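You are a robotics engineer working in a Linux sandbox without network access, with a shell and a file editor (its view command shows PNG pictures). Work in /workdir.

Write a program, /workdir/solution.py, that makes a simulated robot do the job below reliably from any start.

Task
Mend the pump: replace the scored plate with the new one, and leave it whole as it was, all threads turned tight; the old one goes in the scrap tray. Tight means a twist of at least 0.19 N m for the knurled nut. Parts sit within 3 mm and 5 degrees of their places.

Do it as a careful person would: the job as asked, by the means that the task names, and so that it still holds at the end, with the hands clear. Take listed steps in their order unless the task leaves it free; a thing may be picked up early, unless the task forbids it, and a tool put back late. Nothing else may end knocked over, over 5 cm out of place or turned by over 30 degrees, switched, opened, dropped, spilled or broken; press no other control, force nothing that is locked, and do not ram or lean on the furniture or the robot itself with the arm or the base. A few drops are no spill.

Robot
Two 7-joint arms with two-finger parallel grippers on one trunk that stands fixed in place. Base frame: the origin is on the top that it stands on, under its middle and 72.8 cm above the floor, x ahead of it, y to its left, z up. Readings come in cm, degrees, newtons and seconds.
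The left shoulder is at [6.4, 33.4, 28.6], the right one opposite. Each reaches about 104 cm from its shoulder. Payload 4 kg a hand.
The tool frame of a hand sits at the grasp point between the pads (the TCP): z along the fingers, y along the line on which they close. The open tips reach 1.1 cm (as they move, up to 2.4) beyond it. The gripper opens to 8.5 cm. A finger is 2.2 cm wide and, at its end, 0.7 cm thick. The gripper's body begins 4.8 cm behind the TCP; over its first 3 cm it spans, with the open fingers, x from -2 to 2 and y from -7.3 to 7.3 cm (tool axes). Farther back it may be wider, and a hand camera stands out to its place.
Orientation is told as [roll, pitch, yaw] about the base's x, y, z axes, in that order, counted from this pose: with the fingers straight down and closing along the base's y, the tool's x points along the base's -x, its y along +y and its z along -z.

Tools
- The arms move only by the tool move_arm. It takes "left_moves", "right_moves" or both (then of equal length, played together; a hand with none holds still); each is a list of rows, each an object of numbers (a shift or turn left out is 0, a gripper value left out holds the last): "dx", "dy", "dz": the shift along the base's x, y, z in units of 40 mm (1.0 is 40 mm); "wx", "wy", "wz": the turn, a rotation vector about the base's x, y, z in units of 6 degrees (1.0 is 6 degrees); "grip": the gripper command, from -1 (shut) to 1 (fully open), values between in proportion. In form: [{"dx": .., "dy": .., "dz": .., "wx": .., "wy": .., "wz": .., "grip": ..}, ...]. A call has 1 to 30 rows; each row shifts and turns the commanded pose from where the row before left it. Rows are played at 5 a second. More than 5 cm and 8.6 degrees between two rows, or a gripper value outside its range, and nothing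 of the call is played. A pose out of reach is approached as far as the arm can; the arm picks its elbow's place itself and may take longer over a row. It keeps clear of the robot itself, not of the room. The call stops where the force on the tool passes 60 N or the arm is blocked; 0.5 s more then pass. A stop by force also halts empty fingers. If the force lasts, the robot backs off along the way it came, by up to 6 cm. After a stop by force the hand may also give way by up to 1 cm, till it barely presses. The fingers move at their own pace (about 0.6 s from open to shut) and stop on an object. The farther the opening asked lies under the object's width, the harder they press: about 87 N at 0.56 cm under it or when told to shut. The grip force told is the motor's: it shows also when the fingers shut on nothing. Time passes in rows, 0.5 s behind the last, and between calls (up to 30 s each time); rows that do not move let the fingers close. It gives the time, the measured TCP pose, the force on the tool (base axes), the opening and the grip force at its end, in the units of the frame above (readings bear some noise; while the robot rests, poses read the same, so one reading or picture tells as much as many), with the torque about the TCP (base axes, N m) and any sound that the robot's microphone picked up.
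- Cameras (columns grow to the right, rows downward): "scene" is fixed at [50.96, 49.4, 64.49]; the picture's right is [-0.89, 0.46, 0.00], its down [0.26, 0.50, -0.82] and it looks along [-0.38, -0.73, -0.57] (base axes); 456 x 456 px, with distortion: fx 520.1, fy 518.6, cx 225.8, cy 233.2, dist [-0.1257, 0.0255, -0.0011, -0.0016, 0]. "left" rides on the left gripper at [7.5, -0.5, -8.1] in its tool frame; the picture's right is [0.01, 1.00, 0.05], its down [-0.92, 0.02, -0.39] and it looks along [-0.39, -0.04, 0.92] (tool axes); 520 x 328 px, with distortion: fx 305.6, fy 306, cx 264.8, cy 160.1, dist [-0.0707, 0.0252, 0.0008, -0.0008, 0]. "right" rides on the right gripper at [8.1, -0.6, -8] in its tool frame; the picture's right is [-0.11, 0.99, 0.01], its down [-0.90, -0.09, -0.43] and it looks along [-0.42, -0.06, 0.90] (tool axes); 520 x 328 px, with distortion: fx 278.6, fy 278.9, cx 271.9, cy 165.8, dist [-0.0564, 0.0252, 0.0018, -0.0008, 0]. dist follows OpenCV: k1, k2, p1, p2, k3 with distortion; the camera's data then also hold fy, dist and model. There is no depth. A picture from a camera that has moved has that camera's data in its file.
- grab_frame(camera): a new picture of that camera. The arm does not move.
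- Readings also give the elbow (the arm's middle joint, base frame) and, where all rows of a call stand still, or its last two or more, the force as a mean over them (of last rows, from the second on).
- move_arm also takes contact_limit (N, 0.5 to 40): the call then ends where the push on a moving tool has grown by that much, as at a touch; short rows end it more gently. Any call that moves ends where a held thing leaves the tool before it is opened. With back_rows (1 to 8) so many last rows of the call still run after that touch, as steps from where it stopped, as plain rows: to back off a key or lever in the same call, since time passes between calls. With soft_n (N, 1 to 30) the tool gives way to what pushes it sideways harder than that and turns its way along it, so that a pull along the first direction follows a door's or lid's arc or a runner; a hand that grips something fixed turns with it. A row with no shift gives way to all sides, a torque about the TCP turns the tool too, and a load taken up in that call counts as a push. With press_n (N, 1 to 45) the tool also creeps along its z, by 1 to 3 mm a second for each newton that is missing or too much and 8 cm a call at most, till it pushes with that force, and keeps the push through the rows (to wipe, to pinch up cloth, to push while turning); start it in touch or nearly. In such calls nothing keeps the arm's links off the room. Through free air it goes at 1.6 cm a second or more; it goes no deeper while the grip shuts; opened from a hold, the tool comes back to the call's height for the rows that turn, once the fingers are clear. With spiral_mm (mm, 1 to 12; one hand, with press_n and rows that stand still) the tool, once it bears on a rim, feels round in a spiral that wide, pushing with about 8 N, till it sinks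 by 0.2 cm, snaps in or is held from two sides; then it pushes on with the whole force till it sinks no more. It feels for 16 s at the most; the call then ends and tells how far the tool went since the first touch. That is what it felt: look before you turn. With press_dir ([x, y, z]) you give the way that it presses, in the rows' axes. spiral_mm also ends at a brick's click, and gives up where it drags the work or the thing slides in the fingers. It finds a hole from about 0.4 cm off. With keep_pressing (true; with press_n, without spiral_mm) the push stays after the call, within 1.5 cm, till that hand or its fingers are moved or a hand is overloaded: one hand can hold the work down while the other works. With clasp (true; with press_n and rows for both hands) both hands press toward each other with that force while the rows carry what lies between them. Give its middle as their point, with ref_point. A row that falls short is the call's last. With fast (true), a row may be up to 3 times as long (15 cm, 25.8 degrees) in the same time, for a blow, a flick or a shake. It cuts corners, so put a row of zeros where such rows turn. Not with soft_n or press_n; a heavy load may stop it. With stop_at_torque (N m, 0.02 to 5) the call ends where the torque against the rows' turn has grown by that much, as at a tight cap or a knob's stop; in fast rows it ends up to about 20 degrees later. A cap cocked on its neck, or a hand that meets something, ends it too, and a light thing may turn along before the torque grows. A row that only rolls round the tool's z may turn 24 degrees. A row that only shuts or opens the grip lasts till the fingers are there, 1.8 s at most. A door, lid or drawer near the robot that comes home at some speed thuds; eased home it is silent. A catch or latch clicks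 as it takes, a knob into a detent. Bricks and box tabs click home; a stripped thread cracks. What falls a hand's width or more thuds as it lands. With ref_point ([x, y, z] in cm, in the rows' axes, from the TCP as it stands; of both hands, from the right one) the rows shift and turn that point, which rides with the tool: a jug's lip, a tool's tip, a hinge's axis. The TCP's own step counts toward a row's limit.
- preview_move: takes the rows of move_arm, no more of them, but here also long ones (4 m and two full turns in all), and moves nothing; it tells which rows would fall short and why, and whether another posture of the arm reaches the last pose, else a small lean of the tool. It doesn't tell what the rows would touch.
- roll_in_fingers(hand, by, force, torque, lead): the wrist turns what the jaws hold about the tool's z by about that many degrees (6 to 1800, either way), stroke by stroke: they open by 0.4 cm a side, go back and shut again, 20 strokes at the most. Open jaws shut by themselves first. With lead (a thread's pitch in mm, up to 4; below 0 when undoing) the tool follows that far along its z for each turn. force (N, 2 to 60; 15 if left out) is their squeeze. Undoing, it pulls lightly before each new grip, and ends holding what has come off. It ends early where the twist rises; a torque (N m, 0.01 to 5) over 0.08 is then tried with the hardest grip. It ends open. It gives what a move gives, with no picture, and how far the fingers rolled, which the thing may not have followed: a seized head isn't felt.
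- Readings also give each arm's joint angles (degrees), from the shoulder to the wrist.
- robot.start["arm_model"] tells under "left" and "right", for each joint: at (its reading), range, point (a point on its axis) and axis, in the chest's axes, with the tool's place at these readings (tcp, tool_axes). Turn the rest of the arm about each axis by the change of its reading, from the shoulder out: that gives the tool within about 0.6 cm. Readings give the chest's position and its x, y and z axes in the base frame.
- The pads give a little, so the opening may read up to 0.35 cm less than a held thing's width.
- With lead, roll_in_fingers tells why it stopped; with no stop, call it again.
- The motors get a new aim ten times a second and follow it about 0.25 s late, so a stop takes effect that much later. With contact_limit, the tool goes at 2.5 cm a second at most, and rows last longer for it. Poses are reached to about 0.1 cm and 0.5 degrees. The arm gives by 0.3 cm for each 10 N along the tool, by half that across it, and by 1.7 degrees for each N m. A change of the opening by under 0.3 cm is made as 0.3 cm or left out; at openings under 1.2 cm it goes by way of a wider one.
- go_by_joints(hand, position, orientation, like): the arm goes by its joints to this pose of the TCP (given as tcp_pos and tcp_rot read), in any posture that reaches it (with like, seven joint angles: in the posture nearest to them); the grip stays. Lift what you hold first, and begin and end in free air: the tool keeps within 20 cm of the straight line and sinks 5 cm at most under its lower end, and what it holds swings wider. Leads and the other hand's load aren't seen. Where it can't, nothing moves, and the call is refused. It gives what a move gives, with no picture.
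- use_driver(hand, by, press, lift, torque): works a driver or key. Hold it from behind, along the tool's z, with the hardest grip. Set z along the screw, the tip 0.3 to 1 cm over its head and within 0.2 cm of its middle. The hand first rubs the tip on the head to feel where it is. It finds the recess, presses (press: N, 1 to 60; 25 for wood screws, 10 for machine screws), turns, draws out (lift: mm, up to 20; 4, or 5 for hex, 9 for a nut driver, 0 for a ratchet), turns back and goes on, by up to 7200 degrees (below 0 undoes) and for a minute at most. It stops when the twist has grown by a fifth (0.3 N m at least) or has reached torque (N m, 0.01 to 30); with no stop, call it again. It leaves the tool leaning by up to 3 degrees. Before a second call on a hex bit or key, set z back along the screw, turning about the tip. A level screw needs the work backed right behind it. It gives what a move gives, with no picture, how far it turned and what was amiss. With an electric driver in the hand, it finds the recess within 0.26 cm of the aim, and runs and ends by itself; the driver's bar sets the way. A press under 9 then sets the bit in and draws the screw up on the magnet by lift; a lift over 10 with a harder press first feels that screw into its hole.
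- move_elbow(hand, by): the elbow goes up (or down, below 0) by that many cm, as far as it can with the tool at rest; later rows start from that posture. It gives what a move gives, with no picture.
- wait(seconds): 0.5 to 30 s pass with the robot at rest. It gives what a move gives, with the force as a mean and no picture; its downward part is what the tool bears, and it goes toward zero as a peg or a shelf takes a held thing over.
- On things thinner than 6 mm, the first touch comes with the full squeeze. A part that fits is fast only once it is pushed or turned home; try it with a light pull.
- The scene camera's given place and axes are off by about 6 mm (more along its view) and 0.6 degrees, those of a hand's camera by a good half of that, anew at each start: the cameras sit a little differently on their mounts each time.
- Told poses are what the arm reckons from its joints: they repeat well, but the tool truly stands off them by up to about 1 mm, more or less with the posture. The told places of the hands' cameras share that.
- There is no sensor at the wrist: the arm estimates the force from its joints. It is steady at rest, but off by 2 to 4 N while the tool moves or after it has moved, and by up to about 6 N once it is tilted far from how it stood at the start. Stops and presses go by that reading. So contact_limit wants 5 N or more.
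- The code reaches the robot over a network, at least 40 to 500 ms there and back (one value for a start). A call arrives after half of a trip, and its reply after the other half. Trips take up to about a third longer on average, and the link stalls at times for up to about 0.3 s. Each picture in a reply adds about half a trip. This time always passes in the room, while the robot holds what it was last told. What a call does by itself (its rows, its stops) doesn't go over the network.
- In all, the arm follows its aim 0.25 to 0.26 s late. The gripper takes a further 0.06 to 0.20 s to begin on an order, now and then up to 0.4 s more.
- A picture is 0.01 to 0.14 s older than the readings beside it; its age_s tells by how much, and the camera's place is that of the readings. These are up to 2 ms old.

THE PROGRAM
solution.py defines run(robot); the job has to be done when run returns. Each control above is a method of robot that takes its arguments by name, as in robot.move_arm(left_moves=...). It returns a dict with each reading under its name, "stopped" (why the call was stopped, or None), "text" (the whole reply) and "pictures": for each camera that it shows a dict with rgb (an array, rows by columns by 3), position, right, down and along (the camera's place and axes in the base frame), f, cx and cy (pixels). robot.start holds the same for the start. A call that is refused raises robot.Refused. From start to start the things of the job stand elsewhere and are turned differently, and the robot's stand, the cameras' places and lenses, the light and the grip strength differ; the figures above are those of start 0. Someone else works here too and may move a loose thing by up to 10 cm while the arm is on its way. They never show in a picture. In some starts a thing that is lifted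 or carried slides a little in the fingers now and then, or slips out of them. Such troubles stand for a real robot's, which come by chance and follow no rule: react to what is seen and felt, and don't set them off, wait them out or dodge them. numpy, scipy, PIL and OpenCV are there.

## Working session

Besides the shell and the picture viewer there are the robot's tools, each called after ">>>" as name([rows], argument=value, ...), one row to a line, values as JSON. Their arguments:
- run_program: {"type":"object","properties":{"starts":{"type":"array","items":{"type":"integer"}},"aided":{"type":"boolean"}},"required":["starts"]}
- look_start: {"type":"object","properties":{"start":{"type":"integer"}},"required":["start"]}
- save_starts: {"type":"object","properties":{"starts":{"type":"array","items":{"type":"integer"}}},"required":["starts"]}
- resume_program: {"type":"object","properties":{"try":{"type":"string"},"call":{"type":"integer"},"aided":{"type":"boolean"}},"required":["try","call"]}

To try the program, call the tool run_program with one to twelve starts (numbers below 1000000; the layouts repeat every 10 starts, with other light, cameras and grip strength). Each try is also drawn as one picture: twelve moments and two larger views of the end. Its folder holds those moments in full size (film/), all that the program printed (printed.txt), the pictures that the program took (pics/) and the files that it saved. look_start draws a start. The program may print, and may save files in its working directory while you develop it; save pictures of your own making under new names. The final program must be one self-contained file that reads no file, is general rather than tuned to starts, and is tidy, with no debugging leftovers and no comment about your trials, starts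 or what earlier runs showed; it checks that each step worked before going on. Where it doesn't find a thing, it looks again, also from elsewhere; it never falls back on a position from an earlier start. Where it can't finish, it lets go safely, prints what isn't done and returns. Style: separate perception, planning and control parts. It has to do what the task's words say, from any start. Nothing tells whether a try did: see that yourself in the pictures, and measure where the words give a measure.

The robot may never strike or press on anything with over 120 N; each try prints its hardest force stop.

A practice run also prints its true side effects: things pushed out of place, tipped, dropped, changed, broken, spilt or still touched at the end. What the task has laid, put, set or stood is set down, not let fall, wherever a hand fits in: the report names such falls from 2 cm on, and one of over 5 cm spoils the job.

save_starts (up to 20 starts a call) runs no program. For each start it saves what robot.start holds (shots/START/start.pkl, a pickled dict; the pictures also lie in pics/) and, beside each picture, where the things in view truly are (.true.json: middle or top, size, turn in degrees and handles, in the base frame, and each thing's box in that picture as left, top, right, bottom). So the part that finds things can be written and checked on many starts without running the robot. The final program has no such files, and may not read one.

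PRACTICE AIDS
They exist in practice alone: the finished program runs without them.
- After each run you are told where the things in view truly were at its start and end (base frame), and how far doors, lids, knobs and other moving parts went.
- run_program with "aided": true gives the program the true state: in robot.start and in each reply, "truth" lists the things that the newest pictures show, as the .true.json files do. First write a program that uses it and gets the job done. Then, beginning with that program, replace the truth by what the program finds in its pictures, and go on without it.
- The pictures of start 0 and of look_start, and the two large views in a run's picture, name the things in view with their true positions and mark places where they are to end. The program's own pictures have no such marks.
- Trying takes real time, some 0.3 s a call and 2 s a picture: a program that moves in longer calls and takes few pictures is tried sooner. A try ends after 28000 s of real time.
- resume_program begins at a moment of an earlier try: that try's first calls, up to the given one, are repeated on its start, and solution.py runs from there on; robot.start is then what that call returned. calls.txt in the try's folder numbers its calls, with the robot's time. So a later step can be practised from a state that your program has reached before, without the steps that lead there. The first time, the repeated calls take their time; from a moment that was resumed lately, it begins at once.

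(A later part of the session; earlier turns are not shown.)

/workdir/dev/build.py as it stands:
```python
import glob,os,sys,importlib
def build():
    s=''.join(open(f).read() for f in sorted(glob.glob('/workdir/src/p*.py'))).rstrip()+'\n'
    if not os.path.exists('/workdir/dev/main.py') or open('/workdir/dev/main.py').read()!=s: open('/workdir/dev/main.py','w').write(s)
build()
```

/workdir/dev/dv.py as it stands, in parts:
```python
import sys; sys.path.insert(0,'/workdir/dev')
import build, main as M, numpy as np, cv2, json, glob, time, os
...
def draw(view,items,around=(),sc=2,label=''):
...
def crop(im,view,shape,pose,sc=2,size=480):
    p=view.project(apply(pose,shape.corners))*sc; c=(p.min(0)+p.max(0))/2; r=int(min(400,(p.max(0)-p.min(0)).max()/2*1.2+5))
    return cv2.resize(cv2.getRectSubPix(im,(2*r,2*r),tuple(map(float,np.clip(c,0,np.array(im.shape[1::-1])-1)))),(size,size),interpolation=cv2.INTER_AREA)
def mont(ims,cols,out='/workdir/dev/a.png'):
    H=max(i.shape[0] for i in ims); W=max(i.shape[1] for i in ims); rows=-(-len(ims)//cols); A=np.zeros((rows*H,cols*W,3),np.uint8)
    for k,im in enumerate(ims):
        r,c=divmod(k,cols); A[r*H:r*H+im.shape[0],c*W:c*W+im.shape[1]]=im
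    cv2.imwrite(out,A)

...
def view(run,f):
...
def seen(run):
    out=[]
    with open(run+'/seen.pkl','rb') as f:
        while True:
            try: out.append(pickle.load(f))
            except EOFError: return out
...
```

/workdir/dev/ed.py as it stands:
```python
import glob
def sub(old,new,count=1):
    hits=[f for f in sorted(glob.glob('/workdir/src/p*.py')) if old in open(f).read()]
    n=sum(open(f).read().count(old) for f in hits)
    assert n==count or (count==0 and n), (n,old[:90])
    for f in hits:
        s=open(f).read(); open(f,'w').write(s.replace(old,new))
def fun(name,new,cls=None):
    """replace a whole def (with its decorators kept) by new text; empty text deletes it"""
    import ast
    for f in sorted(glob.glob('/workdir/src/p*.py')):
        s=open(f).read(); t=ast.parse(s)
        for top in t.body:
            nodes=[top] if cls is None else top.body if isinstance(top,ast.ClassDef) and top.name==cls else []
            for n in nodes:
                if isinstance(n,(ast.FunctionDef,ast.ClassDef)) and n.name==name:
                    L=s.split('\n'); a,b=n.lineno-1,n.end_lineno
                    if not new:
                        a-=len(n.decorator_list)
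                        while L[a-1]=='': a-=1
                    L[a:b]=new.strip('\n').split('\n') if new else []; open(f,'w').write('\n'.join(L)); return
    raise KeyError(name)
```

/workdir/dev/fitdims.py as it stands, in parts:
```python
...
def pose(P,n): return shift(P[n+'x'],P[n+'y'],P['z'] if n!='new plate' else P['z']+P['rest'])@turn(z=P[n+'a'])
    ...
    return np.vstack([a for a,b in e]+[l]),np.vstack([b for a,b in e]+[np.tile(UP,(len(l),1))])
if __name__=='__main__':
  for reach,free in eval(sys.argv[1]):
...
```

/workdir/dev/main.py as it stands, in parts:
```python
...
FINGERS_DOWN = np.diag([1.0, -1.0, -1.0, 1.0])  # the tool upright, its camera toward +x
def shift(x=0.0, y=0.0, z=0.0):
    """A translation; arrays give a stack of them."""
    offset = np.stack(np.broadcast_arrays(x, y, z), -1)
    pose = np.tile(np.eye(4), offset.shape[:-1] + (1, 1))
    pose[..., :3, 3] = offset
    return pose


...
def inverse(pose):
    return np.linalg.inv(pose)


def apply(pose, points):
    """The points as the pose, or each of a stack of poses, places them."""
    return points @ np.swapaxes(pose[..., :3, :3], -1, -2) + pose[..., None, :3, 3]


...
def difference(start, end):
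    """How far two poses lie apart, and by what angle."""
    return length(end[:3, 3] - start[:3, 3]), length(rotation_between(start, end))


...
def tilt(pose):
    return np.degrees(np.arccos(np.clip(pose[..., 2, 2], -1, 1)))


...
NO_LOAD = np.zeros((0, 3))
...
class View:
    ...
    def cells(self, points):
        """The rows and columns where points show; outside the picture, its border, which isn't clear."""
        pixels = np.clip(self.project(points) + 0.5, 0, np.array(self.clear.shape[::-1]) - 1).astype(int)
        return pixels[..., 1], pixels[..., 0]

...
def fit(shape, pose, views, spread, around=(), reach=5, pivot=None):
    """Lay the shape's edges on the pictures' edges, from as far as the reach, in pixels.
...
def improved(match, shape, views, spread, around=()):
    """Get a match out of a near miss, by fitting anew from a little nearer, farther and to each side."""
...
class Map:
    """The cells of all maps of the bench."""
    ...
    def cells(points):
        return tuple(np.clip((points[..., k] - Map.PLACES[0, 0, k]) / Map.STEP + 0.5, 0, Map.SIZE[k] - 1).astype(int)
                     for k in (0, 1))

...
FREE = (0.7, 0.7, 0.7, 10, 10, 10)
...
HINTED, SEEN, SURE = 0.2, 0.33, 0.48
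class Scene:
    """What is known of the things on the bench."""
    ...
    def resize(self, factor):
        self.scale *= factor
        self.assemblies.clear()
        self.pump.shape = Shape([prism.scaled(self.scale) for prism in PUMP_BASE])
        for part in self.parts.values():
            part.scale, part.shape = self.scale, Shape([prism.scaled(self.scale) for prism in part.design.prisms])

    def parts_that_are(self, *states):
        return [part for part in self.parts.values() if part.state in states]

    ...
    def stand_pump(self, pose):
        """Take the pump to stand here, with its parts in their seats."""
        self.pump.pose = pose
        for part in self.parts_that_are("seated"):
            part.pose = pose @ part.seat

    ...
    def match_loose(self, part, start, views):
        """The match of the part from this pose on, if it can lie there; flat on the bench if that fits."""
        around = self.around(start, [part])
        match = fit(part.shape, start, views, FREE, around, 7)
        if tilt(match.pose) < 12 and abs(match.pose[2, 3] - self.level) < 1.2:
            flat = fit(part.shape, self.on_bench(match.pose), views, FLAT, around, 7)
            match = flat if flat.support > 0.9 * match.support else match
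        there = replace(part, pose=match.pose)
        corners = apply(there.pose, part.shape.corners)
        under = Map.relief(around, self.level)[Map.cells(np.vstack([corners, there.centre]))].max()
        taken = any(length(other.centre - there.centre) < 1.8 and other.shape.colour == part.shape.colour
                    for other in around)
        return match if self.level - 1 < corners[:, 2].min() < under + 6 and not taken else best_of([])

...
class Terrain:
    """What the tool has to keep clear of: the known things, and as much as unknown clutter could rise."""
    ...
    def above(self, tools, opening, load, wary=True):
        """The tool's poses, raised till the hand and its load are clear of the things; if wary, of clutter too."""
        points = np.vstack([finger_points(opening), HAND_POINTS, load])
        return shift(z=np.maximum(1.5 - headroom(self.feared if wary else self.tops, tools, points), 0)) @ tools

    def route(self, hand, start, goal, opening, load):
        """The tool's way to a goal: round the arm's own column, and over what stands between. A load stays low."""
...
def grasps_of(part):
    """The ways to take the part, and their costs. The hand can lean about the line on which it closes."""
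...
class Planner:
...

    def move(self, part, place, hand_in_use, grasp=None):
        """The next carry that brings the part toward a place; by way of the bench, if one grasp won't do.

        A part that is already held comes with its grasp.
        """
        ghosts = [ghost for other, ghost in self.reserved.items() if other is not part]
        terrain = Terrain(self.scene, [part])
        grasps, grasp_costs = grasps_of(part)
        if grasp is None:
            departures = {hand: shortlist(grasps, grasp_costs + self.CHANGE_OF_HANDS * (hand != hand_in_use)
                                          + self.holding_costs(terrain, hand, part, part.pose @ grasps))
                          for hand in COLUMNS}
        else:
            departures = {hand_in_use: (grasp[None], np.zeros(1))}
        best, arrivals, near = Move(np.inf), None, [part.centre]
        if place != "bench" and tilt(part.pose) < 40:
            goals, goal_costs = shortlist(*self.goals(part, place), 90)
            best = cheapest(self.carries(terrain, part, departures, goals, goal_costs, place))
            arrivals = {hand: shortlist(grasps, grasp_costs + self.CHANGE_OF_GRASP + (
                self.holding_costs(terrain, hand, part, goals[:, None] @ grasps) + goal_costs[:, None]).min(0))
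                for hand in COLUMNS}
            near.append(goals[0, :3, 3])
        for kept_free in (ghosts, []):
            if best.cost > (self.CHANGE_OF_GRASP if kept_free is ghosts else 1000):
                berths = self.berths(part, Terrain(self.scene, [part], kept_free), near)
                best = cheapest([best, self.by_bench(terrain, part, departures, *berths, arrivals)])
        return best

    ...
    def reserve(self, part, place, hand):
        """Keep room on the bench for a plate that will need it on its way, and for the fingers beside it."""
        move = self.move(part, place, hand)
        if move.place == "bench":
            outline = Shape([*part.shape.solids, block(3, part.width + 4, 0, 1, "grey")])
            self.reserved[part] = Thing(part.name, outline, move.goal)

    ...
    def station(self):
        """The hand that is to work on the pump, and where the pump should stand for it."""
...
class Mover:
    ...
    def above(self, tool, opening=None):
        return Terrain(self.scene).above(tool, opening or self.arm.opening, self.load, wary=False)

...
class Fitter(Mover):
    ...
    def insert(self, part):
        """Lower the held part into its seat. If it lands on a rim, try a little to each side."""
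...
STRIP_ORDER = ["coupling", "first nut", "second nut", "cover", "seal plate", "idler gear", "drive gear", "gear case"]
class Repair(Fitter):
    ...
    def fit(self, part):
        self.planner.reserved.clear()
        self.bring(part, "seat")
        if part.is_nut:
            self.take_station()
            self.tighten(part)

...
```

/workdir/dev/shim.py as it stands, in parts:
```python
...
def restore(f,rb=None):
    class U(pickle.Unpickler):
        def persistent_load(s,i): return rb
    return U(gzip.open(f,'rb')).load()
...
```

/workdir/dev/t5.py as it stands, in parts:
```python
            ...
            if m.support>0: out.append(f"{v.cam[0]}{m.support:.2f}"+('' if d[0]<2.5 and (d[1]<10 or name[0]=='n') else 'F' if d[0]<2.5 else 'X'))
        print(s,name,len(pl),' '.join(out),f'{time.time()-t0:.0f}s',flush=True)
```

>>> run_program(starts=[0,1,2,13,4,5,6,7,8,9], aided=true)

```text
start 0: the program ran to its end; ended at 296 s after 109 calls; force stops 0; side effects: none; picture: runs/016_start0/film.png
truly, at the start (base frame, cm): new plate middle [12.1, 4.6, 1.0], turned 94.0 degrees; gear case middle [20.1, -22.9, 4.2], turned 94.0 degrees; idler gear middle [20.0, -21.4, 5.1], turned 112.0 degrees; seal plate middle [20.1, -22.9, 5.3], turned 94.0 degrees; pump cover middle [20.1, -22.9, 6.2], turned 94.0 degrees; shaft coupling middle [20.2, -24.3, 8.4], turned 94.0 degrees; knurled nut middle [20.5, -28.8, 7.7], turned 158.0 degrees; knurled nut middle [19.7, -16.9, 7.7], turned -59.0 degrees; scored plate middle [20.1, -22.9, 3.1], turned 94.0 degrees; scrap tray top [3.7, -57.5, -0.5], turned 59.0 degrees; pump base middle [20.1, -22.9, 3.7], turned 94.0 degrees
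truly, at the end (base frame, cm): new plate middle [12.1, 4.6, 1.0], turned 94.0 degrees; gear case middle [20.1, -22.9, 4.2], turned 94.0 degrees; drive gear middle [20.2, -24.3, 6.3], turned 94.0 degrees; idler gear middle [20.0, -21.4, 5.1], turned 112.0 degrees; seal plate middle [20.1, -22.9, 5.3], turned 94.0 degrees; pump cover middle [20.1, -22.9, 6.2], turned 94.0 degrees; shaft coupling middle [20.2, -24.3, 8.4], turned 94.0 degrees; knurled nut middle [20.5, -28.8, 7.7], turned 158.0 degrees; knurled nut middle [19.7, -16.9, 7.7], turned -59.0 degrees; scored plate middle [20.1, -22.9, 3.1], turned 94.0 degrees; scrap tray top [3.7, -57.5, -0.5], turned 59.0 degrees

start 1: the program ran to its end; ended at 180 s after 67 calls; force stops 0; side effects: none; picture: runs/016_start1/film.png
truly, at the start (base frame, cm): new plate middle [9.9, 15.9, 0.5], turned 101.0 degrees; gear case middle [21.8, -10.3, 4.0], turned 102.0 degrees; seal plate middle [21.8, -10.3, 5.1], turned 102.0 degrees; pump cover middle [21.8, -10.3, 5.9], turned 102.0 degrees; shaft coupling middle [22.1, -11.7, 8.0], turned 102.0 degrees; knurled nut middle [23.0, -15.8, 7.4], turned -57.0 degrees; knurled nut middle [20.6, -4.8, 7.4], turned 8.0 degrees; scored plate middle [21.8, -10.3, 2.9], turned 102.0 degrees; scrap tray top [22.1, -34.8, -0.4], turned 90.0 degrees; scrap tray middle [22.1, -34.8, 1.0], turned 90.0 degrees; pump base middle [21.8, -10.3, 3.5], turned 102.0 degrees
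truly, at the end (base frame, cm): new plate middle [9.9, 15.9, 0.5], turned 101.0 degrees; gear case middle [21.8, -10.3, 4.0], turned 102.0 degrees; seal plate middle [21.8, -10.3, 5.1], turned 102.0 degrees; pump cover middle [21.8, -10.3, 5.9], turned 102.0 degrees; shaft coupling middle [22.1, -11.7, 8.0], turned 102.0 degrees; knurled nut middle [23.0, -15.8, 7.4], turned -57.0 degrees; knurled nut middle [20.6, -4.8, 7.4], turned 8.0 degrees; scored plate middle [21.8, -10.3, 2.9], turned 102.0 degrees; scrap tray top [22.1, -34.8, -0.4], turned 90.0 degrees; plate rest middle [6.7, 17.0, -0.1], turned 96.0 degrees; pump base middle [21.8, -10.3, 3.5], turned 102.0 degrees

start 2: the program ran to its end; ended at 197 s after 86 calls; force stops 0; side effects: the hand isn't clear of gp cover; picture: runs/016_start2/film.png
truly, at the start (base frame, cm): new plate middle [39.8, -49.7, 0.9], turned -53.0 degrees; gear case middle [18.0, -31.3, 4.1], turned -52.0 degrees; idler gear middle [18.9, -32.4, 4.9], turned -34.0 degrees; seal plate middle [18.0, -31.3, 5.1], turned -52.0 degrees; pump cover middle [18.0, -31.3, 6.0], turned -52.0 degrees; shaft coupling middle [17.2, -30.2, 8.1], turned -52.0 degrees; knurled nut middle [14.6, -26.9, 7.3], turned -52.0 degrees; knurled nut middle [21.4, -35.7, 7.4], turned 108.0 degrees; scored plate middle [18.0, -31.3, 3.1], turned -52.0 degrees; scrap tray top [14.6, 4.2, -0.2], turned -48.0 degrees; pump leaflet middle [50.2, -18.2, 12.4], turned -60.0 degrees; plate rest middle [36.6, -42.9, 0.2], turned -102.0 degrees; pump base middle [18.0, -31.3, 3.6], turned -52.0 degrees
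truly, at the end (base frame, cm): new plate middle [39.8, -49.7, 0.9], turned -53.0 degrees; gear case middle [19.4, -26.9, 4.1], turned -52.0 degrees; drive gear middle [18.5, -25.8, 6.1], turned -52.0 degrees; idler gear middle [20.2, -28.0, 4.9], turned -34.0 degrees; seal plate middle [19.4, -26.8, 5.1], turned -52.0 degrees; pump cover middle [19.4, -26.8, 6.0], turned -52.0 degrees; shaft coupling middle [18.6, -25.8, 8.1], turned -52.0 degrees; knurled nut middle [16.0, -22.5, 7.3], turned -52.0 degrees; knurled nut middle [22.8, -31.2, 7.4], turned 108.0 degrees; scored plate middle [19.4, -26.9, 3.1], turned -52.0 degrees; pump base middle [19.4, -26.9, 3.6], turned -52.0 degrees; plate rest middle [36.6, -42.9, 0.2], turned -102.0 degrees; pump leaflet middle [50.2, -18.2, 12.4], turned -60.0 degrees; scrap tray middle [14.6, 4.2, 1.2], turned -48.0 degrees

start 13: the program ran to its end; ended at 335 s after 130 calls; force stops 0; side effects: gp body was pushed out of place; the hand isn't clear of gp cover; picture: runs/016_start13/film.png
truly, at the start (base frame, cm): new plate middle [5.3, 12.8, 0.0], turned -142.0 degrees; gear case middle [22.5, 35.7, 4.5], turned -139.0 degrees; seal plate middle [22.5, 35.7, 5.5], turned -139.0 degrees; pump cover middle [22.5, 35.7, 6.4], turned -139.0 degrees; shaft coupling middle [23.6, 36.6, 8.5], turned -139.0 degrees; knurled nut middle [26.8, 39.4, 7.7], turned -139.0 degrees; knurled nut middle [18.2, 32.0, 7.8], turned 84.0 degrees; scored plate middle [22.5, 35.7, 3.4], turned -139.0 degrees; scrap tray top [43.4, 62.0, 0.1], turned -110.0 degrees; scrap tray middle [43.4, 62.0, 1.4], turned -110.0 degrees; pump leaflet middle [46.0, 16.5, 13.9], turned -148.0 degrees; pump base middle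 [22.5, 35.7, 4.0], turned -139.0 degrees
truly, at the end (base frame, cm): new plate middle [5.3, 12.8, 0.0], turned -142.0 degrees; gear case middle [20.8, 26.7, 4.5], turned -139.0 degrees; drive gear middle [21.9, 27.7, 6.5], turned -139.0 degrees; idler gear middle [19.8, 25.8, 5.3], turned -121.0 degrees; seal plate middle [20.8, 26.7, 5.5], turned -139.0 degrees; pump cover middle [20.8, 26.7, 6.4], turned -139.0 degrees; shaft coupling middle [21.9, 27.7, 8.5], turned -139.0 degrees; knurled nut middle [25.1, 30.4, 7.7], turned -139.0 degrees; knurled nut middle [16.6, 23.0, 7.8], turned 84.0 degrees; scored plate middle [20.8, 26.7, 3.4], turned -139.0 degrees; scrap tray top [43.4, 62.0, 0.1], turned -110.0 degrees; pump base middle [20.8, 26.7, 4.0], turned -139.0 degrees; plate rest middle [0.4, 18.3, 0.5], turned -162.0 degrees; pump leaflet middle [46.0, 16.5, 13.9], turned -148.0 degrees; scrap tray middle [43.4, 62.0, 1.4], turned -110.0 degrees

start 4: the program ran to its end; ended at 185 s after 68 calls; force stops 0; side effects: none; picture: runs/016_start4/film.png
truly, at the start (base frame, cm): new plate middle [7.0, 12.3, 0.9], turned 101.0 degrees; gear case middle [18.8, -13.9, 4.4], turned 102.0 degrees; pump cover middle [18.8, -13.9, 6.3], turned 102.0 degrees; shaft coupling middle [19.1, -15.4, 8.5], turned 102.0 degrees; knurled nut middle [20.0, -19.6, 7.7], turned -137.0 degrees; knurled nut middle [17.6, -8.3, 7.8], turned 52.0 degrees; scrap tray top [22.3, -39.4, -0.1], turned 109.0 degrees; scrap tray middle [22.3, -39.4, 1.2], turned 109.0 degrees
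truly, at the end (base frame, cm): new plate middle [7.0, 12.3, 0.9], turned 101.0 degrees; gear case middle [18.8, -13.9, 4.4], turned 102.0 degrees; pump cover middle [18.8, -13.9, 6.3], turned 102.0 degrees; shaft coupling middle [19.1, -15.4, 8.5], turned 102.0 degrees; knurled nut middle [20.0, -19.6, 7.7], turned -137.0 degrees; knurled nut middle [17.6, -8.3, 7.8], turned 52.0 degrees; scrap tray top [22.3, -39.4, -0.1], turned 109.0 degrees; plate rest middle [5.0, 16.2, 0.2], turned 57.0 degrees; pump base middle [18.8, -13.9, 3.9], turned 102.0 degrees

start 5: the program ran to its end; ended at 172 s after 67 calls; force stops 0; side effects: none; picture: runs/016_start5/film.png
truly, at the start (base frame, cm): new plate middle [7.3, 16.0, 1.4], turned 85.0 degrees; gear case middle [10.9, -12.4, 4.4], turned 85.0 degrees; pump cover middle [10.9, -12.4, 6.2], turned 85.0 degrees; shaft coupling middle [10.8, -13.8, 8.3], turned 85.0 degrees; knurled nut middle [10.5, -18.0, 7.7], turned -93.0 degrees; knurled nut middle [11.4, -6.8, 7.5], turned 85.0 degrees; scrap tray top [20.9, -40.1, 0.0], turned 86.0 degrees; scrap tray middle [20.9, -40.1, 1.3], turned 86.0 degrees
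truly, at the end (base frame, cm): new plate middle [7.3, 16.0, 1.4], turned 85.0 degrees; gear case middle [10.9, -12.4, 4.4], turned 85.0 degrees; pump cover middle [10.9, -12.4, 6.2], turned 85.0 degrees; shaft coupling middle [10.8, -13.8, 8.3], turned 85.0 degrees; knurled nut middle [10.5, -18.0, 7.7], turned -93.0 degrees; knurled nut middle [11.4, -6.8, 7.5], turned 85.0 degrees; scrap tray top [20.9, -40.1, 0.0], turned 86.0 degrees; plate rest middle [5.8, 18.5, 0.4], turned 91.0 degrees; pump base middle [10.9, -12.4, 3.9], turned 85.0 degrees; pump leaflet middle [-20.8, -7.1, 13.6], turned 96.0 degrees

start 6: the program ran to its end; ended at 218 s after 91 calls; force stops 0; side effects: none; picture: runs/016_start6/film.png
truly, at the start (base frame, cm): new plate middle [20.2, -44.6, 1.7], turned -81.0 degrees; gear case middle [11.2, -17.5, 4.8], turned -83.0 degrees; idler gear middle [11.4, -18.9, 5.6], turned -65.0 degrees; pump cover middle [11.2, -17.5, 6.7], turned -83.0 degrees; shaft coupling middle [11.1, -16.1, 8.9], turned -83.0 degrees; knurled nut middle [10.6, -11.8, 8.1], turned -83.0 degrees; knurled nut middle [11.9, -23.2, 8.2], turned 125.0 degrees; scrap tray top [17.1, 8.7, 0.3], turned -103.0 degrees; pump leaflet middle [47.5, -25.4, 13.9], turned -85.0 degrees; plate rest middle [19.4, -47.7, 0.8], turned -140.0 degrees
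truly, at the end (base frame, cm): new plate middle [20.2, -44.6, 1.7], turned -81.0 degrees; gear case middle [11.2, -17.5, 4.8], turned -83.0 degrees; idler gear middle [11.4, -18.9, 5.6], turned -65.0 degrees; seal plate middle [11.2, -17.5, 5.9], turned -83.0 degrees; pump cover middle [11.2, -17.5, 6.7], turned -83.0 degrees; shaft coupling middle [11.1, -16.1, 8.9], turned -83.0 degrees; knurled nut middle [10.6, -11.8, 8.1], turned -83.0 degrees; knurled nut middle [11.9, -23.2, 8.2], turned 125.0 degrees; scored plate middle [11.2, -17.5, 3.7], turned -83.0 degrees; scrap tray top [17.1, 8.7, 0.3], turned -103.0 degrees; scrap tray middle [17.1, 8.7, 1.6], turned -103.0 degrees; pump base middle [11.2, -17.5, 4.3], turned -83.0 degrees

start 7: the program ran to its end; ended at 230 s after 85 calls; force stops 0; side effects: the hand isn't clear of gp cover; picture: runs/016_start7/film.png
truly, at the start (base frame, cm): new plate middle [12.8, 11.4, 1.5], turned 81.0 degrees; gear case middle [14.9, -17.1, 4.9], turned 82.0 degrees; seal plate middle [14.9, -17.1, 5.9], turned 82.0 degrees; pump cover middle [14.9, -17.1, 6.8], turned 82.0 degrees; shaft coupling middle [14.7, -18.6, 9.1], turned 82.0 degrees; knurled nut middle [14.1, -23.0, 8.5], turned 178.0 degrees; knurled nut middle [15.7, -11.3, 8.3], turned -108.0 degrees; scored plate middle [14.9, -17.1, 3.7], turned 82.0 degrees; scrap tray top [25.4, -47.1, 0.2], turned 96.0 degrees; scrap tray middle [25.4, -47.1, 1.6], turned 96.0 degrees
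truly, at the end (base frame, cm): new plate middle [12.8, 11.4, 1.5], turned 81.0 degrees; gear case middle [16.4, -17.2, 4.9], turned 82.0 degrees; drive gear middle [16.2, -18.7, 6.9], turned 82.0 degrees; seal plate middle [16.4, -17.2, 5.9], turned 82.0 degrees; pump cover middle [16.5, -17.2, 6.8], turned 82.0 degrees; shaft coupling middle [16.2, -18.7, 9.1], turned 82.0 degrees; knurled nut middle [15.6, -23.1, 8.5], turned 178.0 degrees; knurled nut middle [17.2, -11.3, 8.3], turned -108.0 degrees; scored plate middle [16.4, -17.2, 3.7], turned 82.0 degrees; scrap tray top [25.4, -47.1, 0.2], turned 96.0 degrees; pump base middle [16.4, -17.2, 4.3], turned 82.0 degrees; scrap tray middle [25.4, -47.1, 1.6], turned 96.0 degrees; pump leaflet middle [-18.8, -15.6, 12.8], turned 92.0 degrees; plate rest middle [9.0, 15.3, 0.6], turned 133.0 degrees

start 8: the program ran to its end; ended at 173 s after 67 calls; force stops 0; side effects: none; picture: runs/016_start8/film.png
truly, at the start (base frame, cm): new plate middle [10.7, 3.9, 0.0], turned 99.0 degrees; gear case middle [21.5, -22.6, 4.4], turned 100.0 degrees; pump cover middle [21.5, -22.6, 6.4], turned 100.0 degrees; shaft coupling middle [21.8, -24.1, 8.6], turned 100.0 degrees; knurled nut middle [22.6, -28.4, 7.9], turned 70.0 degrees; knurled nut middle [20.5, -16.8, 8.0], turned 102.0 degrees; scrap tray middle [18.8, -56.5, 1.3], turned 83.0 degrees
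truly, at the end (base frame, cm): new plate middle [10.7, 3.9, 0.0], turned 99.0 degrees; gear case middle [21.5, -22.6, 4.4], turned 100.0 degrees; pump cover middle [21.5, -22.6, 6.4], turned 100.0 degrees; shaft coupling middle [21.8, -24.1, 8.6], turned 100.0 degrees; knurled nut middle [22.6, -28.4, 7.9], turned 70.0 degrees; knurled nut middle [20.5, -16.8, 8.0], turned 102.0 degrees; plate rest middle [16.6, 3.9, 0.1], turned 90.0 degrees; pump base middle [21.5, -22.6, 3.9], turned 100.0 degrees; pump leaflet middle [-14.1, -27.5, 12.0], turned 78.0 degrees

start 9: the program ran to its end; ended at 169 s after 67 calls; force stops 0; side effects: none; picture: runs/016_start9/film.png
truly, at the start (base frame, cm): new plate middle [18.4, -22.6, 0.7], turned -95.0 degrees; gear case middle [14.2, 5.7, 3.9], turned -94.0 degrees; seal plate middle [14.2, 5.7, 4.9], turned -94.0 degrees; pump cover middle [14.2, 5.7, 5.7], turned -94.0 degrees; shaft coupling middle [14.3, 7.1, 7.8], turned -94.0 degrees; knurled nut middle [14.6, 11.3, 7.3], turned -163.0 degrees; knurled nut middle [13.9, 0.1, 7.1], turned 105.0 degrees; scored plate middle [14.2, 5.7, 2.8], turned -94.0 degrees; scrap tray top [24.6, 28.8, -0.5], turned -69.0 degrees; pump leaflet middle [44.0, -9.0, 11.8], turned -107.0 degrees; scrap tray middle [24.6, 28.8, 0.9], turned -69.0 degrees; plate rest middle [17.4, -19.6, -0.2], turned -126.0 degrees
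truly, at the end (base frame, cm): new plate middle [18.4, -22.6, 0.7], turned -95.0 degrees; gear case middle [14.2, 5.7, 3.9], turned -94.0 degrees; seal plate middle [14.2, 5.7, 4.9], turned -94.0 degrees; pump cover middle [14.2, 5.7, 5.7], turned -94.0 degrees; shaft coupling middle [14.3, 7.1, 7.8], turned -94.0 degrees; knurled nut middle [14.6, 11.3, 7.3], turned -163.0 degrees; knurled nut middle [13.9, 0.1, 7.1], turned 105.0 degrees; scored plate middle [14.2, 5.7, 2.8], turned -94.0 degrees; scrap tray top [24.6, 28.8, -0.5], turned -69.0 degrees; plate rest middle [17.4, -19.6, -0.2], turned -126.0 degrees; pump base middle [14.2, 5.7, 3.4], turned -94.0 degrees; pump leaflet middle [44.0, -9.0, 11.8], turned -107.0 degrees
```

```bash
cd /workdir; for s in 0 1 2 13 4 5 6 7 8 9; do echo "== $s"; f=runs/016_start$s/log.txt; grep match_pump $f | awk '{printf "%s ",$3}'; echo; grep -E 'calib |tray |spot |MISHAP|Error|REFUSED|PREVIEW|plan move|slide_pump|spot_pump' $f | sed -e "s/\[{'name.*size': \(\[[^]]*\]\).*/\1/" -e 's/plan move//' -e 's/_left.png\|_right.png//' | cut -c1-175; done | head -75
```

```text
== 0
0.68 0.67 0.67 0.64 0.62 0.65 0.67 0.63 0.70 0.65 0.62 0.66 0.65 
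      REFUSED go_by_joints {'hand': 'right', 'position': [44.41370098098698, -49.30304257123912, 95.84449257189934], 'orientation': [0.0, 88.0, 157.00329373826816], 'like': [-
    calib [ 0.1  -0.05  0.27] [ 0.1  -0.26  0.44] (20.11,-22.84,-0.79 h94.1 t0.0) 1.0491232629453413
    077 tray True (3.95,-57.39,-0.79 h59.3 t0.0) [19.49 11.95  6.8 ] [20.0, 12.3, 3.3]
MISHAP #62 the arm has no way to where it is needed
    calib [-0.03 -0.34 -0.23] [-0.28 -0.08  0.1 ] (20.15,-22.84,-0.78 h94.0 t0.0) 1.0
    120 tray True (3.70,-57.48,-0.78 h58.7 t0.0) [19.76 11.96  6.8 ] [20.0, 12.3, 3.3]
    126 spot new plate True 0.10/0.81/0.20x31 loose (12.19,4.67,0.77 h94.2 t0.5)  ERR [0.09 0.07 0.09] yaw 0.2 truetilt 0 0.5s
  slide_pump (20.15,-22.84,-0.78 h94.0 t0.0)
     scored plate tray Move(inf,None,None,None) 0.1s
     new plate seat Move(inf,None,None,None) 0.1s
     gear case bench Move(inf,None,None,None) 0.1s
     seal plate bench Move(24,left,bench,(24.00,-1.00,-0.79 h79.0 t0.0)) 0.1s
     cover bench Move(15,left,bench,(4.00,-19.00,-0.79 h-176.0 t0.0)) 0.1s
== 1
0.62 0.63 0.68 0.64 0.61 0.64 0.62 
    calib [-0.17  0.18 -0.61] [ 0.06 -0.22 -0.16] (21.83,-10.32,-0.77 h102.6 t0.0) 0.9972781801782493
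    076 tray True (21.80,-34.60,-0.77 h90.0 t0.0) [20.  11.6  6.8] [20.4, 11.4, 3.7]
    081 tray True (22.00,-34.80,-0.77 h90.0 t0.0) [20.4 11.2  6.8] [20.4, 11.4, 3.7]
    085 spot new plate True 0.85/0.85/0.85x1 loose (9.79,15.86,0.24 h101.2 t20.4)  ERR [-0.01 -0.03  0.03] yaw 0.2 truetilt 21 0.0s
  slide_pump (21.83,-10.32,-0.77 h102.6 t0.0)
     scored plate tray Move(inf,None,None,None) 0.1s
     new plate seat Move(inf,None,None,None) 0.1s
     gear case bench Move(inf,None,None,None) 0.1s
     seal plate bench Move(22,left,bench,(10.00,-15.00,-0.77 h87.6 t0.0)) 0.1s
     cover bench Move(11,left,bench,(24.00,11.00,-0.77 h57.6 t0.0)) 0.1s
== 2
0.69 0.69 0.65 0.58 0.65 0.68 0.65 
      REFUSED go_by_joints {'hand': 'right', 'position': [45.58980319590548, -46.19276707312713, 95.84449257189934], 'orientation': [-3.81666561775622e-14, 88.00000000000003, 
    calib [-0.03 -0.34  0.05] [ 0.31 -0.25 -0.27] (18.04,-31.31,-0.52 h-52.3 t0.0) 0.9774835799212673
    078 tray True (14.19,4.30,-0.52 h132.0 t0.0) [22.42 12.49  6.8 ] [22.7, 12.5, 3.6]
    083 tray True (14.42,4.00,-0.52 h132.5 t0.0) [22.73 12.63  6.8 ] [22.7, 12.5, 3.6]
    087 spot new plate True 0.25/0.86/0.22x36 loose (39.78,-49.71,0.64 h127.5 t9.6)  ERR [ 0.03 -0.03  0.03] yaw 0.5 truetilt 9 0.8s
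  slide_pump (19.54,-26.81,-0.52 h-52.3 t0.0)
    091 spot_pump True 0.72/0.75/0.75x2 (18.03,-31.32,-0.52 h-52.2 t0.0) ERR [ 0.03 -0.02  0.07] yaw -0.2 truetilt 0 0.2s
    091 spot cover True 0.83/0.83/0.83x1 seated (18.03,-31.32,5.47 h-52.2 t0.0) rise -0.01 ERR [ 0.03 -0.02  0.01] yaw -0.2 truetilt 0 0.0s
    095 spot_pump True 0.67/0.67/0.62x2 (18.04,-31.33,-0.52 h-52.2 t0.0) ERR [ 0.04 -0.03  0.07] yaw -0.2 truetilt 0 0.2s
    095 spot cover True 0.79/0.79/0.79x1 seated (18.04,-31.33,5.47 h-52.2 t0.0) rise -0.01 ERR [ 0.04 -0.03  0.  ] yaw -0.2 truetilt 0 0.0s
    106 spot_pump True 0.67/0.70/0.70x2 (19.38,-26.87,-0.52 h-52.3 t0.0) ERR [-0.02  0.03  0.07] yaw -0.3 truetilt 0 0.1s
     scored plate tray Move(inf,None,None,None) 0.2s
     new plate seat Move(inf,None,None,None) 0.1s
     gear case bench Move(25,left,bench,(30.00,-21.00,-0.52 h-52.3 t0.0)) 0.1s
     seal plate bench Move(10,left,bench,(6.00,-15.00,-0.52 h-157.3 t0.0)) 0.1s
     cover bench Move(19,left,bench,(30.00,9.00,-0.52 h-52.3 t0.0)) 0.1s
== 13
0.55 0.73 0.74 0.72 0.68 0.69 0.68 0.61 0.57 0.66 0.63 0.62 0.61 
    calib [ 0.18 -0.12  0.44] [ 0.05  0.12 -0.26] (22.46,35.60,-0.23 h-139.2 t0.0) 0.9998848713666676
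    083 tray True (43.77,62.12,-0.23 h70.0 t0.0) [20.88 11.17  6.8 ] [21.3, 11.3, 3.4]
    calib [ 0.2   0.28 -0.51] [-0.36  0.23  0.38] (22.51,35.69,-0.26 h-139.3 t0.0) 1.0
    127 tray True (43.46,62.04,-0.26 h70.2 t0.0) [21.26 11.22  6.8 ] [21.3, 11.3, 3.4]
    132 spot new plate True 0.36/0.82/0.82x2 loose (5.31,12.80,-0.27 h38.4 t0.0)  ERR [ 0.01 -0.    0.04] yaw 0.4 truetilt 0 0.0s
  slide_pump (21.01,26.69,-0.26 h-139.3 t0.0)
    143 spot_pump True 0.65/0.78/0.78x2 (22.46,35.63,-0.22 h-139.3 t0.0) ERR [-0.04 -0.07  0.07] yaw -0.3 truetilt 0 0.2s
    143 spot cover True 0.69/0.69/0.69x1 seated (22.45,35.63,5.93 h-139.3 t0.0) rise 0.01 ERR [-0.05 -0.07  0.08] yaw -0.3 truetilt 0 0.0s
    149 spot_pump True 0.57/0.65/0.65x2 (22.46,35.67,-0.22 h-139.5 t0.0) ERR [-0.04 -0.03  0.07] yaw -0.5 truetilt 0 0.1s
    149 spot cover True 0.59/0.59/0.59x1 seated (22.48,35.63,5.92 h-139.3 t0.0) rise 0.01 ERR [-0.02 -0.07  0.07] yaw -0.3 truetilt 0 0.0s
    157 spot_pump True 0.59/0.75/0.75x2 (20.82,26.67,-0.22 h-139.1 t0.0) ERR [ 0.02 -0.03  0.07] yaw -0.1 truetilt 0 0.1s
     scored plate tray Move(inf,None,None,None) 0.2s
     new plate seat Move(inf,None,None,None) 0.1s
     gear case bench Move(inf,None,None,None) 0.2s
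     seal plate bench Move(60,right,bench,(34.00,37.00,-0.23 h-49.1 t0.0)) 0.1s
     cover bench Move(13,right,bench,(16.00,1.00,-0.23 h-63.9 t0.0)) 0.1s
== 4
0.56 0.65 0.65 0.65 0.64 0.59 0.66 
      REFUSED go_by_joints {'hand': 'right', 'position': [44.4476311690566, -49.22286280606795, 95.84449257189934], 'orientation': [5.088887490341627e-14, 88.0, 157.1228326625
    calib [-0.16 -0.17  0.25] [-0.18 -0.14 -0.08] (18.83,-14.03,-0.45 h102.0 t0.0) 1.0140078699679083
    077 tray True (22.37,-39.76,-0.45 h109.7 t0.0) [20.32 12.06  6.8 ] [20.8, 12.0, 3.5]
    082 tray True (22.38,-39.65,-0.45 h109.7 t0.0) [20.48 11.89  6.8 ] [20.8, 12.0, 3.5]
    086 spot new plate True 0.53/0.53/0.53x1 loose (7.23,12.21,0.93 h102.1 t5.9)  ERR [ 0.26 -0.11  0.34] yaw 1.1 truetilt 9 0.0s
  slide_pump (18.83,-14.03,-0.45 h102.0 t0.0)
     scored plate tray Move(inf,None,None,None) 0.1s
     new plate seat Move(inf,None,None,None) 0.1s
     gear case bench Move(inf,None,None,None) 0.1s
     seal plate bench Move(60,left,bench,(20.00,9.00,-0.45 h-108.0 t0.0)) 0.1s
```

```bash
cd /workdir; python - <<'EOF'
import sys; sys.path.insert(0,'/workdir/dev')
from ed import *
sub('''    def move(self, part, place, hand_in_use, grasp=None):
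        """The next carry that brings the part toward a place; by way of the bench, if one grasp won't do.

        A part that is already held comes with its grasp.
        """''','''    def move(self, part, place, hand_in_use, grasp=None, gone=()):
        """The next carry that brings the part toward a place; by way of the bench, if one grasp won't do.

        A part that is already held comes with its grasp. For a later carry, some things will be gone.
        """''')
sub('''        terrain = Terrain(self.scene, [part])
        grasps, grasp_costs = grasps_of(part)''','''        terrain = Terrain(self.scene, [part, *gone])
        grasps, grasp_costs = grasps_of(part)''')
sub('''move = self.move(part, place, hand)''','''move = self.move(part, place, hand, gone=self.scene.parts_that_are("seated"))''')
sub('''        match = fit(part.shape, start, views, FREE, around, 7)
        if tilt''','''        match = fit(part.shape, start, views, FREE, around, 7)
        if match.support > HINTED:
            match = improved(match, part.shape, views, FREE, around)
        if tilt''')
EOF
cat > dev/simplan.py <<'EOF'
import sys; sys.path.insert(0,'/workdir/dev')
from dv import *
def states(run): return sorted(glob.glob(run+'/state_*.pkl'),key=lambda f:int(f.split('_')[-1][:-4]))
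def mapimg(sc,ways=(),label=''):
    t=Terrain(sc); im=np.zeros(Map.SIZE+(3,),np.uint8); im[sc.bench.inside]=(90,60,60); im[sc.bench.free]=(170,170,170)
    c=t.clutter>sc.level; im[c]=np.clip(im[c]*0.6+(t.clutter[c]-sc.level)[:,None]*[0,0,5],0,255)
    k=t.known>sc.level+0.05; im[k]=np.clip([0,90,0]+(t.known[k]-sc.level)[:,None]*[0,18,10],0,255)
    for w,h in ways: cv2.polylines(im,[np.stack(Map.cells(w[:,:3,3])[::-1],-1).astype(np.int32)],False,(255,0,0) if h=='left' else (255,0,255),1)
    im=np.ascontiguousarray(im[10:310,60:520][::-1,::-1]); cv2.putText(im,label,(3,16),0,0.6,(0,255,255),1); return im
def simulate(rep,verbose=True):
    sc,pl=rep.scene,rep.planner; pl.reserved={}; pl.refused=[]; t0=time.time()
    st=pl.station(); out=[f"station {st.cost:.0f} {st.hand} d={np.round(difference(st.goal,sc.pump.pose),1) if st.hand else ''}"]
    if st.hand: sc.stand_pump(st.goal)
    hand=st.hand or 'left'; ways=[]; tool=None; img=None; ok=True
    pl.reserve_all(hand) if hasattr(pl,'reserve_all') else [pl.reserve(sc.parts[n],p,hand) for n,p in (("scored plate", "tray"), ("new plate", "seat"),("gear case", "bench"), ("seal plate", "bench"), ("cover", "bench"))]
    for n,place in [(n,'bench') for n in STRIP_ORDER]+[('scored plate','tray')]+[(n,'seat') for n in ['new plate',*STRIP_ORDER[::-1]]]:
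        p=sc.parts[n]; o=n.split()[0][:4]+':'
        if place=='seat': pl.reserved.clear()
        for k in range(3):
            m=pl.move(p,place,hand)
            if not np.isfinite(m.cost): o+='INF'; ok=False; break
            a=Terrain(sc).above(shift(z=3.5)@p.pose@m.grasp,p.width+2,NO_LOAD,False)
            if tool is not None and m.hand==hand and Terrain(sc).route(hand,tool,a,p.width+2,NO_LOAD) is None: o+='NOWAY0'; ok=False
            hand=m.hand; p.state='held'; load=apply(inverse(m.grasp),p.shape.hull); a=Terrain(sc).above(p.pose@m.grasp,p.width,load,False); l0=tilt(a@FINGERS_DOWN); p.pose=a@inverse(m.grasp)
            m2=pl.move(p,place,hand,m.grasp)
            if not np.isfinite(m2.cost): o+='INF2'; ok=False; break
            T_=Terrain(sc); b=T_.above(m2.goal@m.grasp,p.width,load,False); w=T_.route(hand,a,b,p.width,load)
            if w is None: o+='NOWAY'; ok=False
            elif place!='seat' or n=='new plate': ways.append((w,hand))
            l1=tilt(b@FINGERS_DOWN); o+=f"{hand[0]}{m.cost:.0f}"+(f"({l0:.0f},{l1:.0f})" if max(l0,l1)>1 else '')+(f"^{w[:,2,3].max():.0f}" if w is not None and w[:,2,3].max()>17 else '')
            p.pose=m2.goal; p.state='seated' if m2.place=='seat' else 'loose'; tool=Terrain(sc).above(shift(z=3.5)@m2.goal@m.grasp,p.width+2,NO_LOAD,False)
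            if m2.place==place: break
            o+='>'
        pl.reserved.pop(p,None); out.append(o)
        if n=='new plate': img=mapimg(sc,ways)
    if verbose: print(' '.join(out),f'{time.time()-t0:.0f}s')
    return ok,img
if __name__=='__main__':
    ims=[]
    for s in sys.argv[2:]:
        rep=shim.restore(states(f'runs/{sys.argv[1]}_start{s}')[2]); print(s,end=' ')
        ok,im=simulate(rep); cv2.putText(im,s,(3,16),0,0.6,(0,255,255),1); ims.append(im)
    mont(ims,4 if len(ims)>6 else 3)
EOF
for s in 5 6 7 8 9; do f=runs/016_start$s/log.txt; grep -E 'calib |spot new|MISHAP|Error|PREVIEW' $f | cut -c1-150; done; python dev/simplan.py 016 0 1 2 13 4 5 6 7 8 9
```

```text
    calib [-0.02 -0.07 -0.8 ] [-0.27  0.31  0.43] (10.95,-12.36,-0.37 h85.1 t0.0) 0.9876134932580654
    085_left.png spot new plate True 0.22/0.48/0.16x30 loose (7.19,16.02,0.91 h85.6 t1.5)  ERR [-0.11  0.02 -0.19] yaw 0.6 truetilt 0 0.6s
    calib [-0.13 -0.25  0.46] [ 0.43  0.36 -0.18] (11.25,-17.54,0.02 h-83.2 t0.0) 1.005220943099472
    086_left.png spot new plate False 0.24/0.28/0.11x32 lost (20.63,-43.50,1.02 h98.7 t1.0)  ERR [ 0.42  1.1  -0.38] yaw -0.3 truetilt 24 0.9s
    089_left.png spot new plate False 0.01/0.14/0.04x32 lost (45.35,-44.40,1.02 h1.6 t0.1)  ERR [25.15  0.2  -0.37] yaw 82.6 truetilt 24 0.7s
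    092_left.png spot new plate False 0.06/0.19/0.11x34 lost (40.19,-39.10,1.02 h105.3 t0.8)  ERR [19.99  5.49 -0.37] yaw 6.3 truetilt 24 0.7s
    099_left.png spot new plate False 0.21/0.30/0.08x32 lost (19.22,-45.31,0.08 h96.0 t2.7)  ERR [-0.99 -0.7  -1.31] yaw -3.0 truetilt 24 0.7s
MISHAP #79 the arm has no way to where it is needed
MISHAP #82 the arm has no way to where it is needed
MISHAP #85 the arm has no way to where it is needed
MISHAP #88 the arm has no way to where it is needed
MISHAP #91 the arm has no way to where it is needed
    calib [-0.26 -0.52  0.03] [-0.21 -0.21 -0.31] (14.85,-17.14,-0.22 h82.1 t0.0) 1.0477023477607383
    087_left.png spot new plate True 0.30/0.64/0.15x29 loose (12.53,11.46,1.19 h82.5 t24.3)  ERR [-0.15  0.01 -0.02] yaw 1.5 truetilt 12 0.6s
    calib [ 0.28 -0.03  0.62] [-0.24  0.2   0.39] (21.51,-22.63,-0.55 h100.1 t0.0) 1.0410110916889068
    084_left.png spot new plate True 0.87/0.87/0.55x2 loose (10.73,3.85,-0.29 h98.9 t4.4)  ERR [ 0.01 -0.05  0.03] yaw -0.1 truetilt 4 0.0s
    calib [-0.05 -0.63 -0.34] [-0.2  -0.16  0.32] (14.23,5.60,-0.83 h-93.8 t0.0) 0.9875234395048216
    084_right.png spot new plate True 0.27/0.35/0.14x32 loose (18.62,-22.76,0.77 h84.0 t7.7)  ERR [ 0.25 -0.18  0.37] yaw -1.0 truetilt 13 0.6s
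0 station 0 left d=[0. 0.] coup:l12 firs:l11 seco:l13 cove:l22 seal:l13 idle:l14 driv:l17 gear:l16 scor:r68(20,20) new:r46(20,20) gear:l25 driv:l0 idle:l0 seal:l0 cove:l0 seco:l0 firs:l0 coup:l0 4s
1 station 0 left d=[0. 0.] coup:l9 firs:l18 seco:l15 cove:l29 seal:l13 idle:l18 driv:l17 gear:l11 scor:l0 new:l23(26,15) gear:l0 driv:l0 idle:l0 seal:l0 cove:l4 seco:l0 firs:l0 coup:l0 4s
2 station 30 left d=[4.7 0. ] coup:l10 firs:l12 seco:l9 cove:l19 seal:l10 idle:l18 driv:l19 gear:l14 scor:l1 new:l76(28,35) gear:l0 driv:l0 idle:l0 seal:l0 cove:l0 seco:l0 firs:l0 coup:l0 6s
13 station 38 right d=[9.1 0. ] coup:r8 firs:r15 seco:r14 cove:r22 seal:r21 idle:r19 driv:r25 gear:r14 scor:l75(25,25) new:r28 gear:r0 driv:r0 idle:r0 seal:r0 cove:r0 seco:r0 firs:r0 coup:r0 8s
4 station 0 left d=[0. 0.] coup:l14 firs:l16 seco:l18 cove:l36 seal:l21 idle:l19 driv:l19 gear:l16 scor:l13(5,5) new:l33(20,15) gear:l1 driv:l0 idle:l0 seal:l0 cove:l5 seco:l1 firs:l0 coup:l0 5s
5 station 2 left d=[0. 0.] coup:l16 firs:l21 seco:l21 cove:l36(5,5) seal:l11 idle:l18 driv:l25 gear:l13 scor:l13(10,10) new:r68(11,10) gear:r15(10,10) driv:l25 idle:l0 seal:l0 cove:l7(5,5) seco:l0 firs:l0 coup:l2 4sTraceback (most recent call last):
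  File "/workdir/dev/simplan.py", line 41, in <module>
    rep=shim.restore(states(f'runs/{sys.argv[1]}_start{s}')[2]); print(s,end=' ')
                     ~~~~~~~~~~~~~~~~~~~~~~~~~~~~~~~~~~~~~~^^^
IndexError: list index out of range
```

View /workdir/dev/a.png

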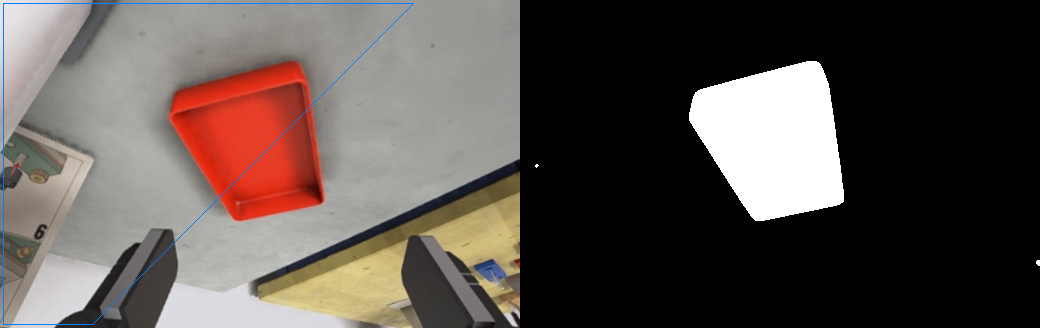

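```bash
cd /workdir; cat > /tmp/a.py <<'EOF'
import sys; sys.path.insert(0,'/workdir/dev')
from dv import *
ims=[]
for s in (0,1,2,13,4,5,6,7,8,9):
    run=f'runs/016_start{s}'; e=[x for x in seen(run) if x[1]=='new plate'][0]; v=view(run,e[0]); sc=Scene(); sc.resize(e[3]); p=sc.parts['new plate']
    ims.append(crop(draw(v,[(p.shape,e[2])]),v,p.shape,e[2],size=360)); cv2.putText(ims[-1],str(s),(3,16),0,0.6,(0,255,255),1)
mont(ims,5)
EOF
python /tmp/a.py
```

```text
(no output)
```

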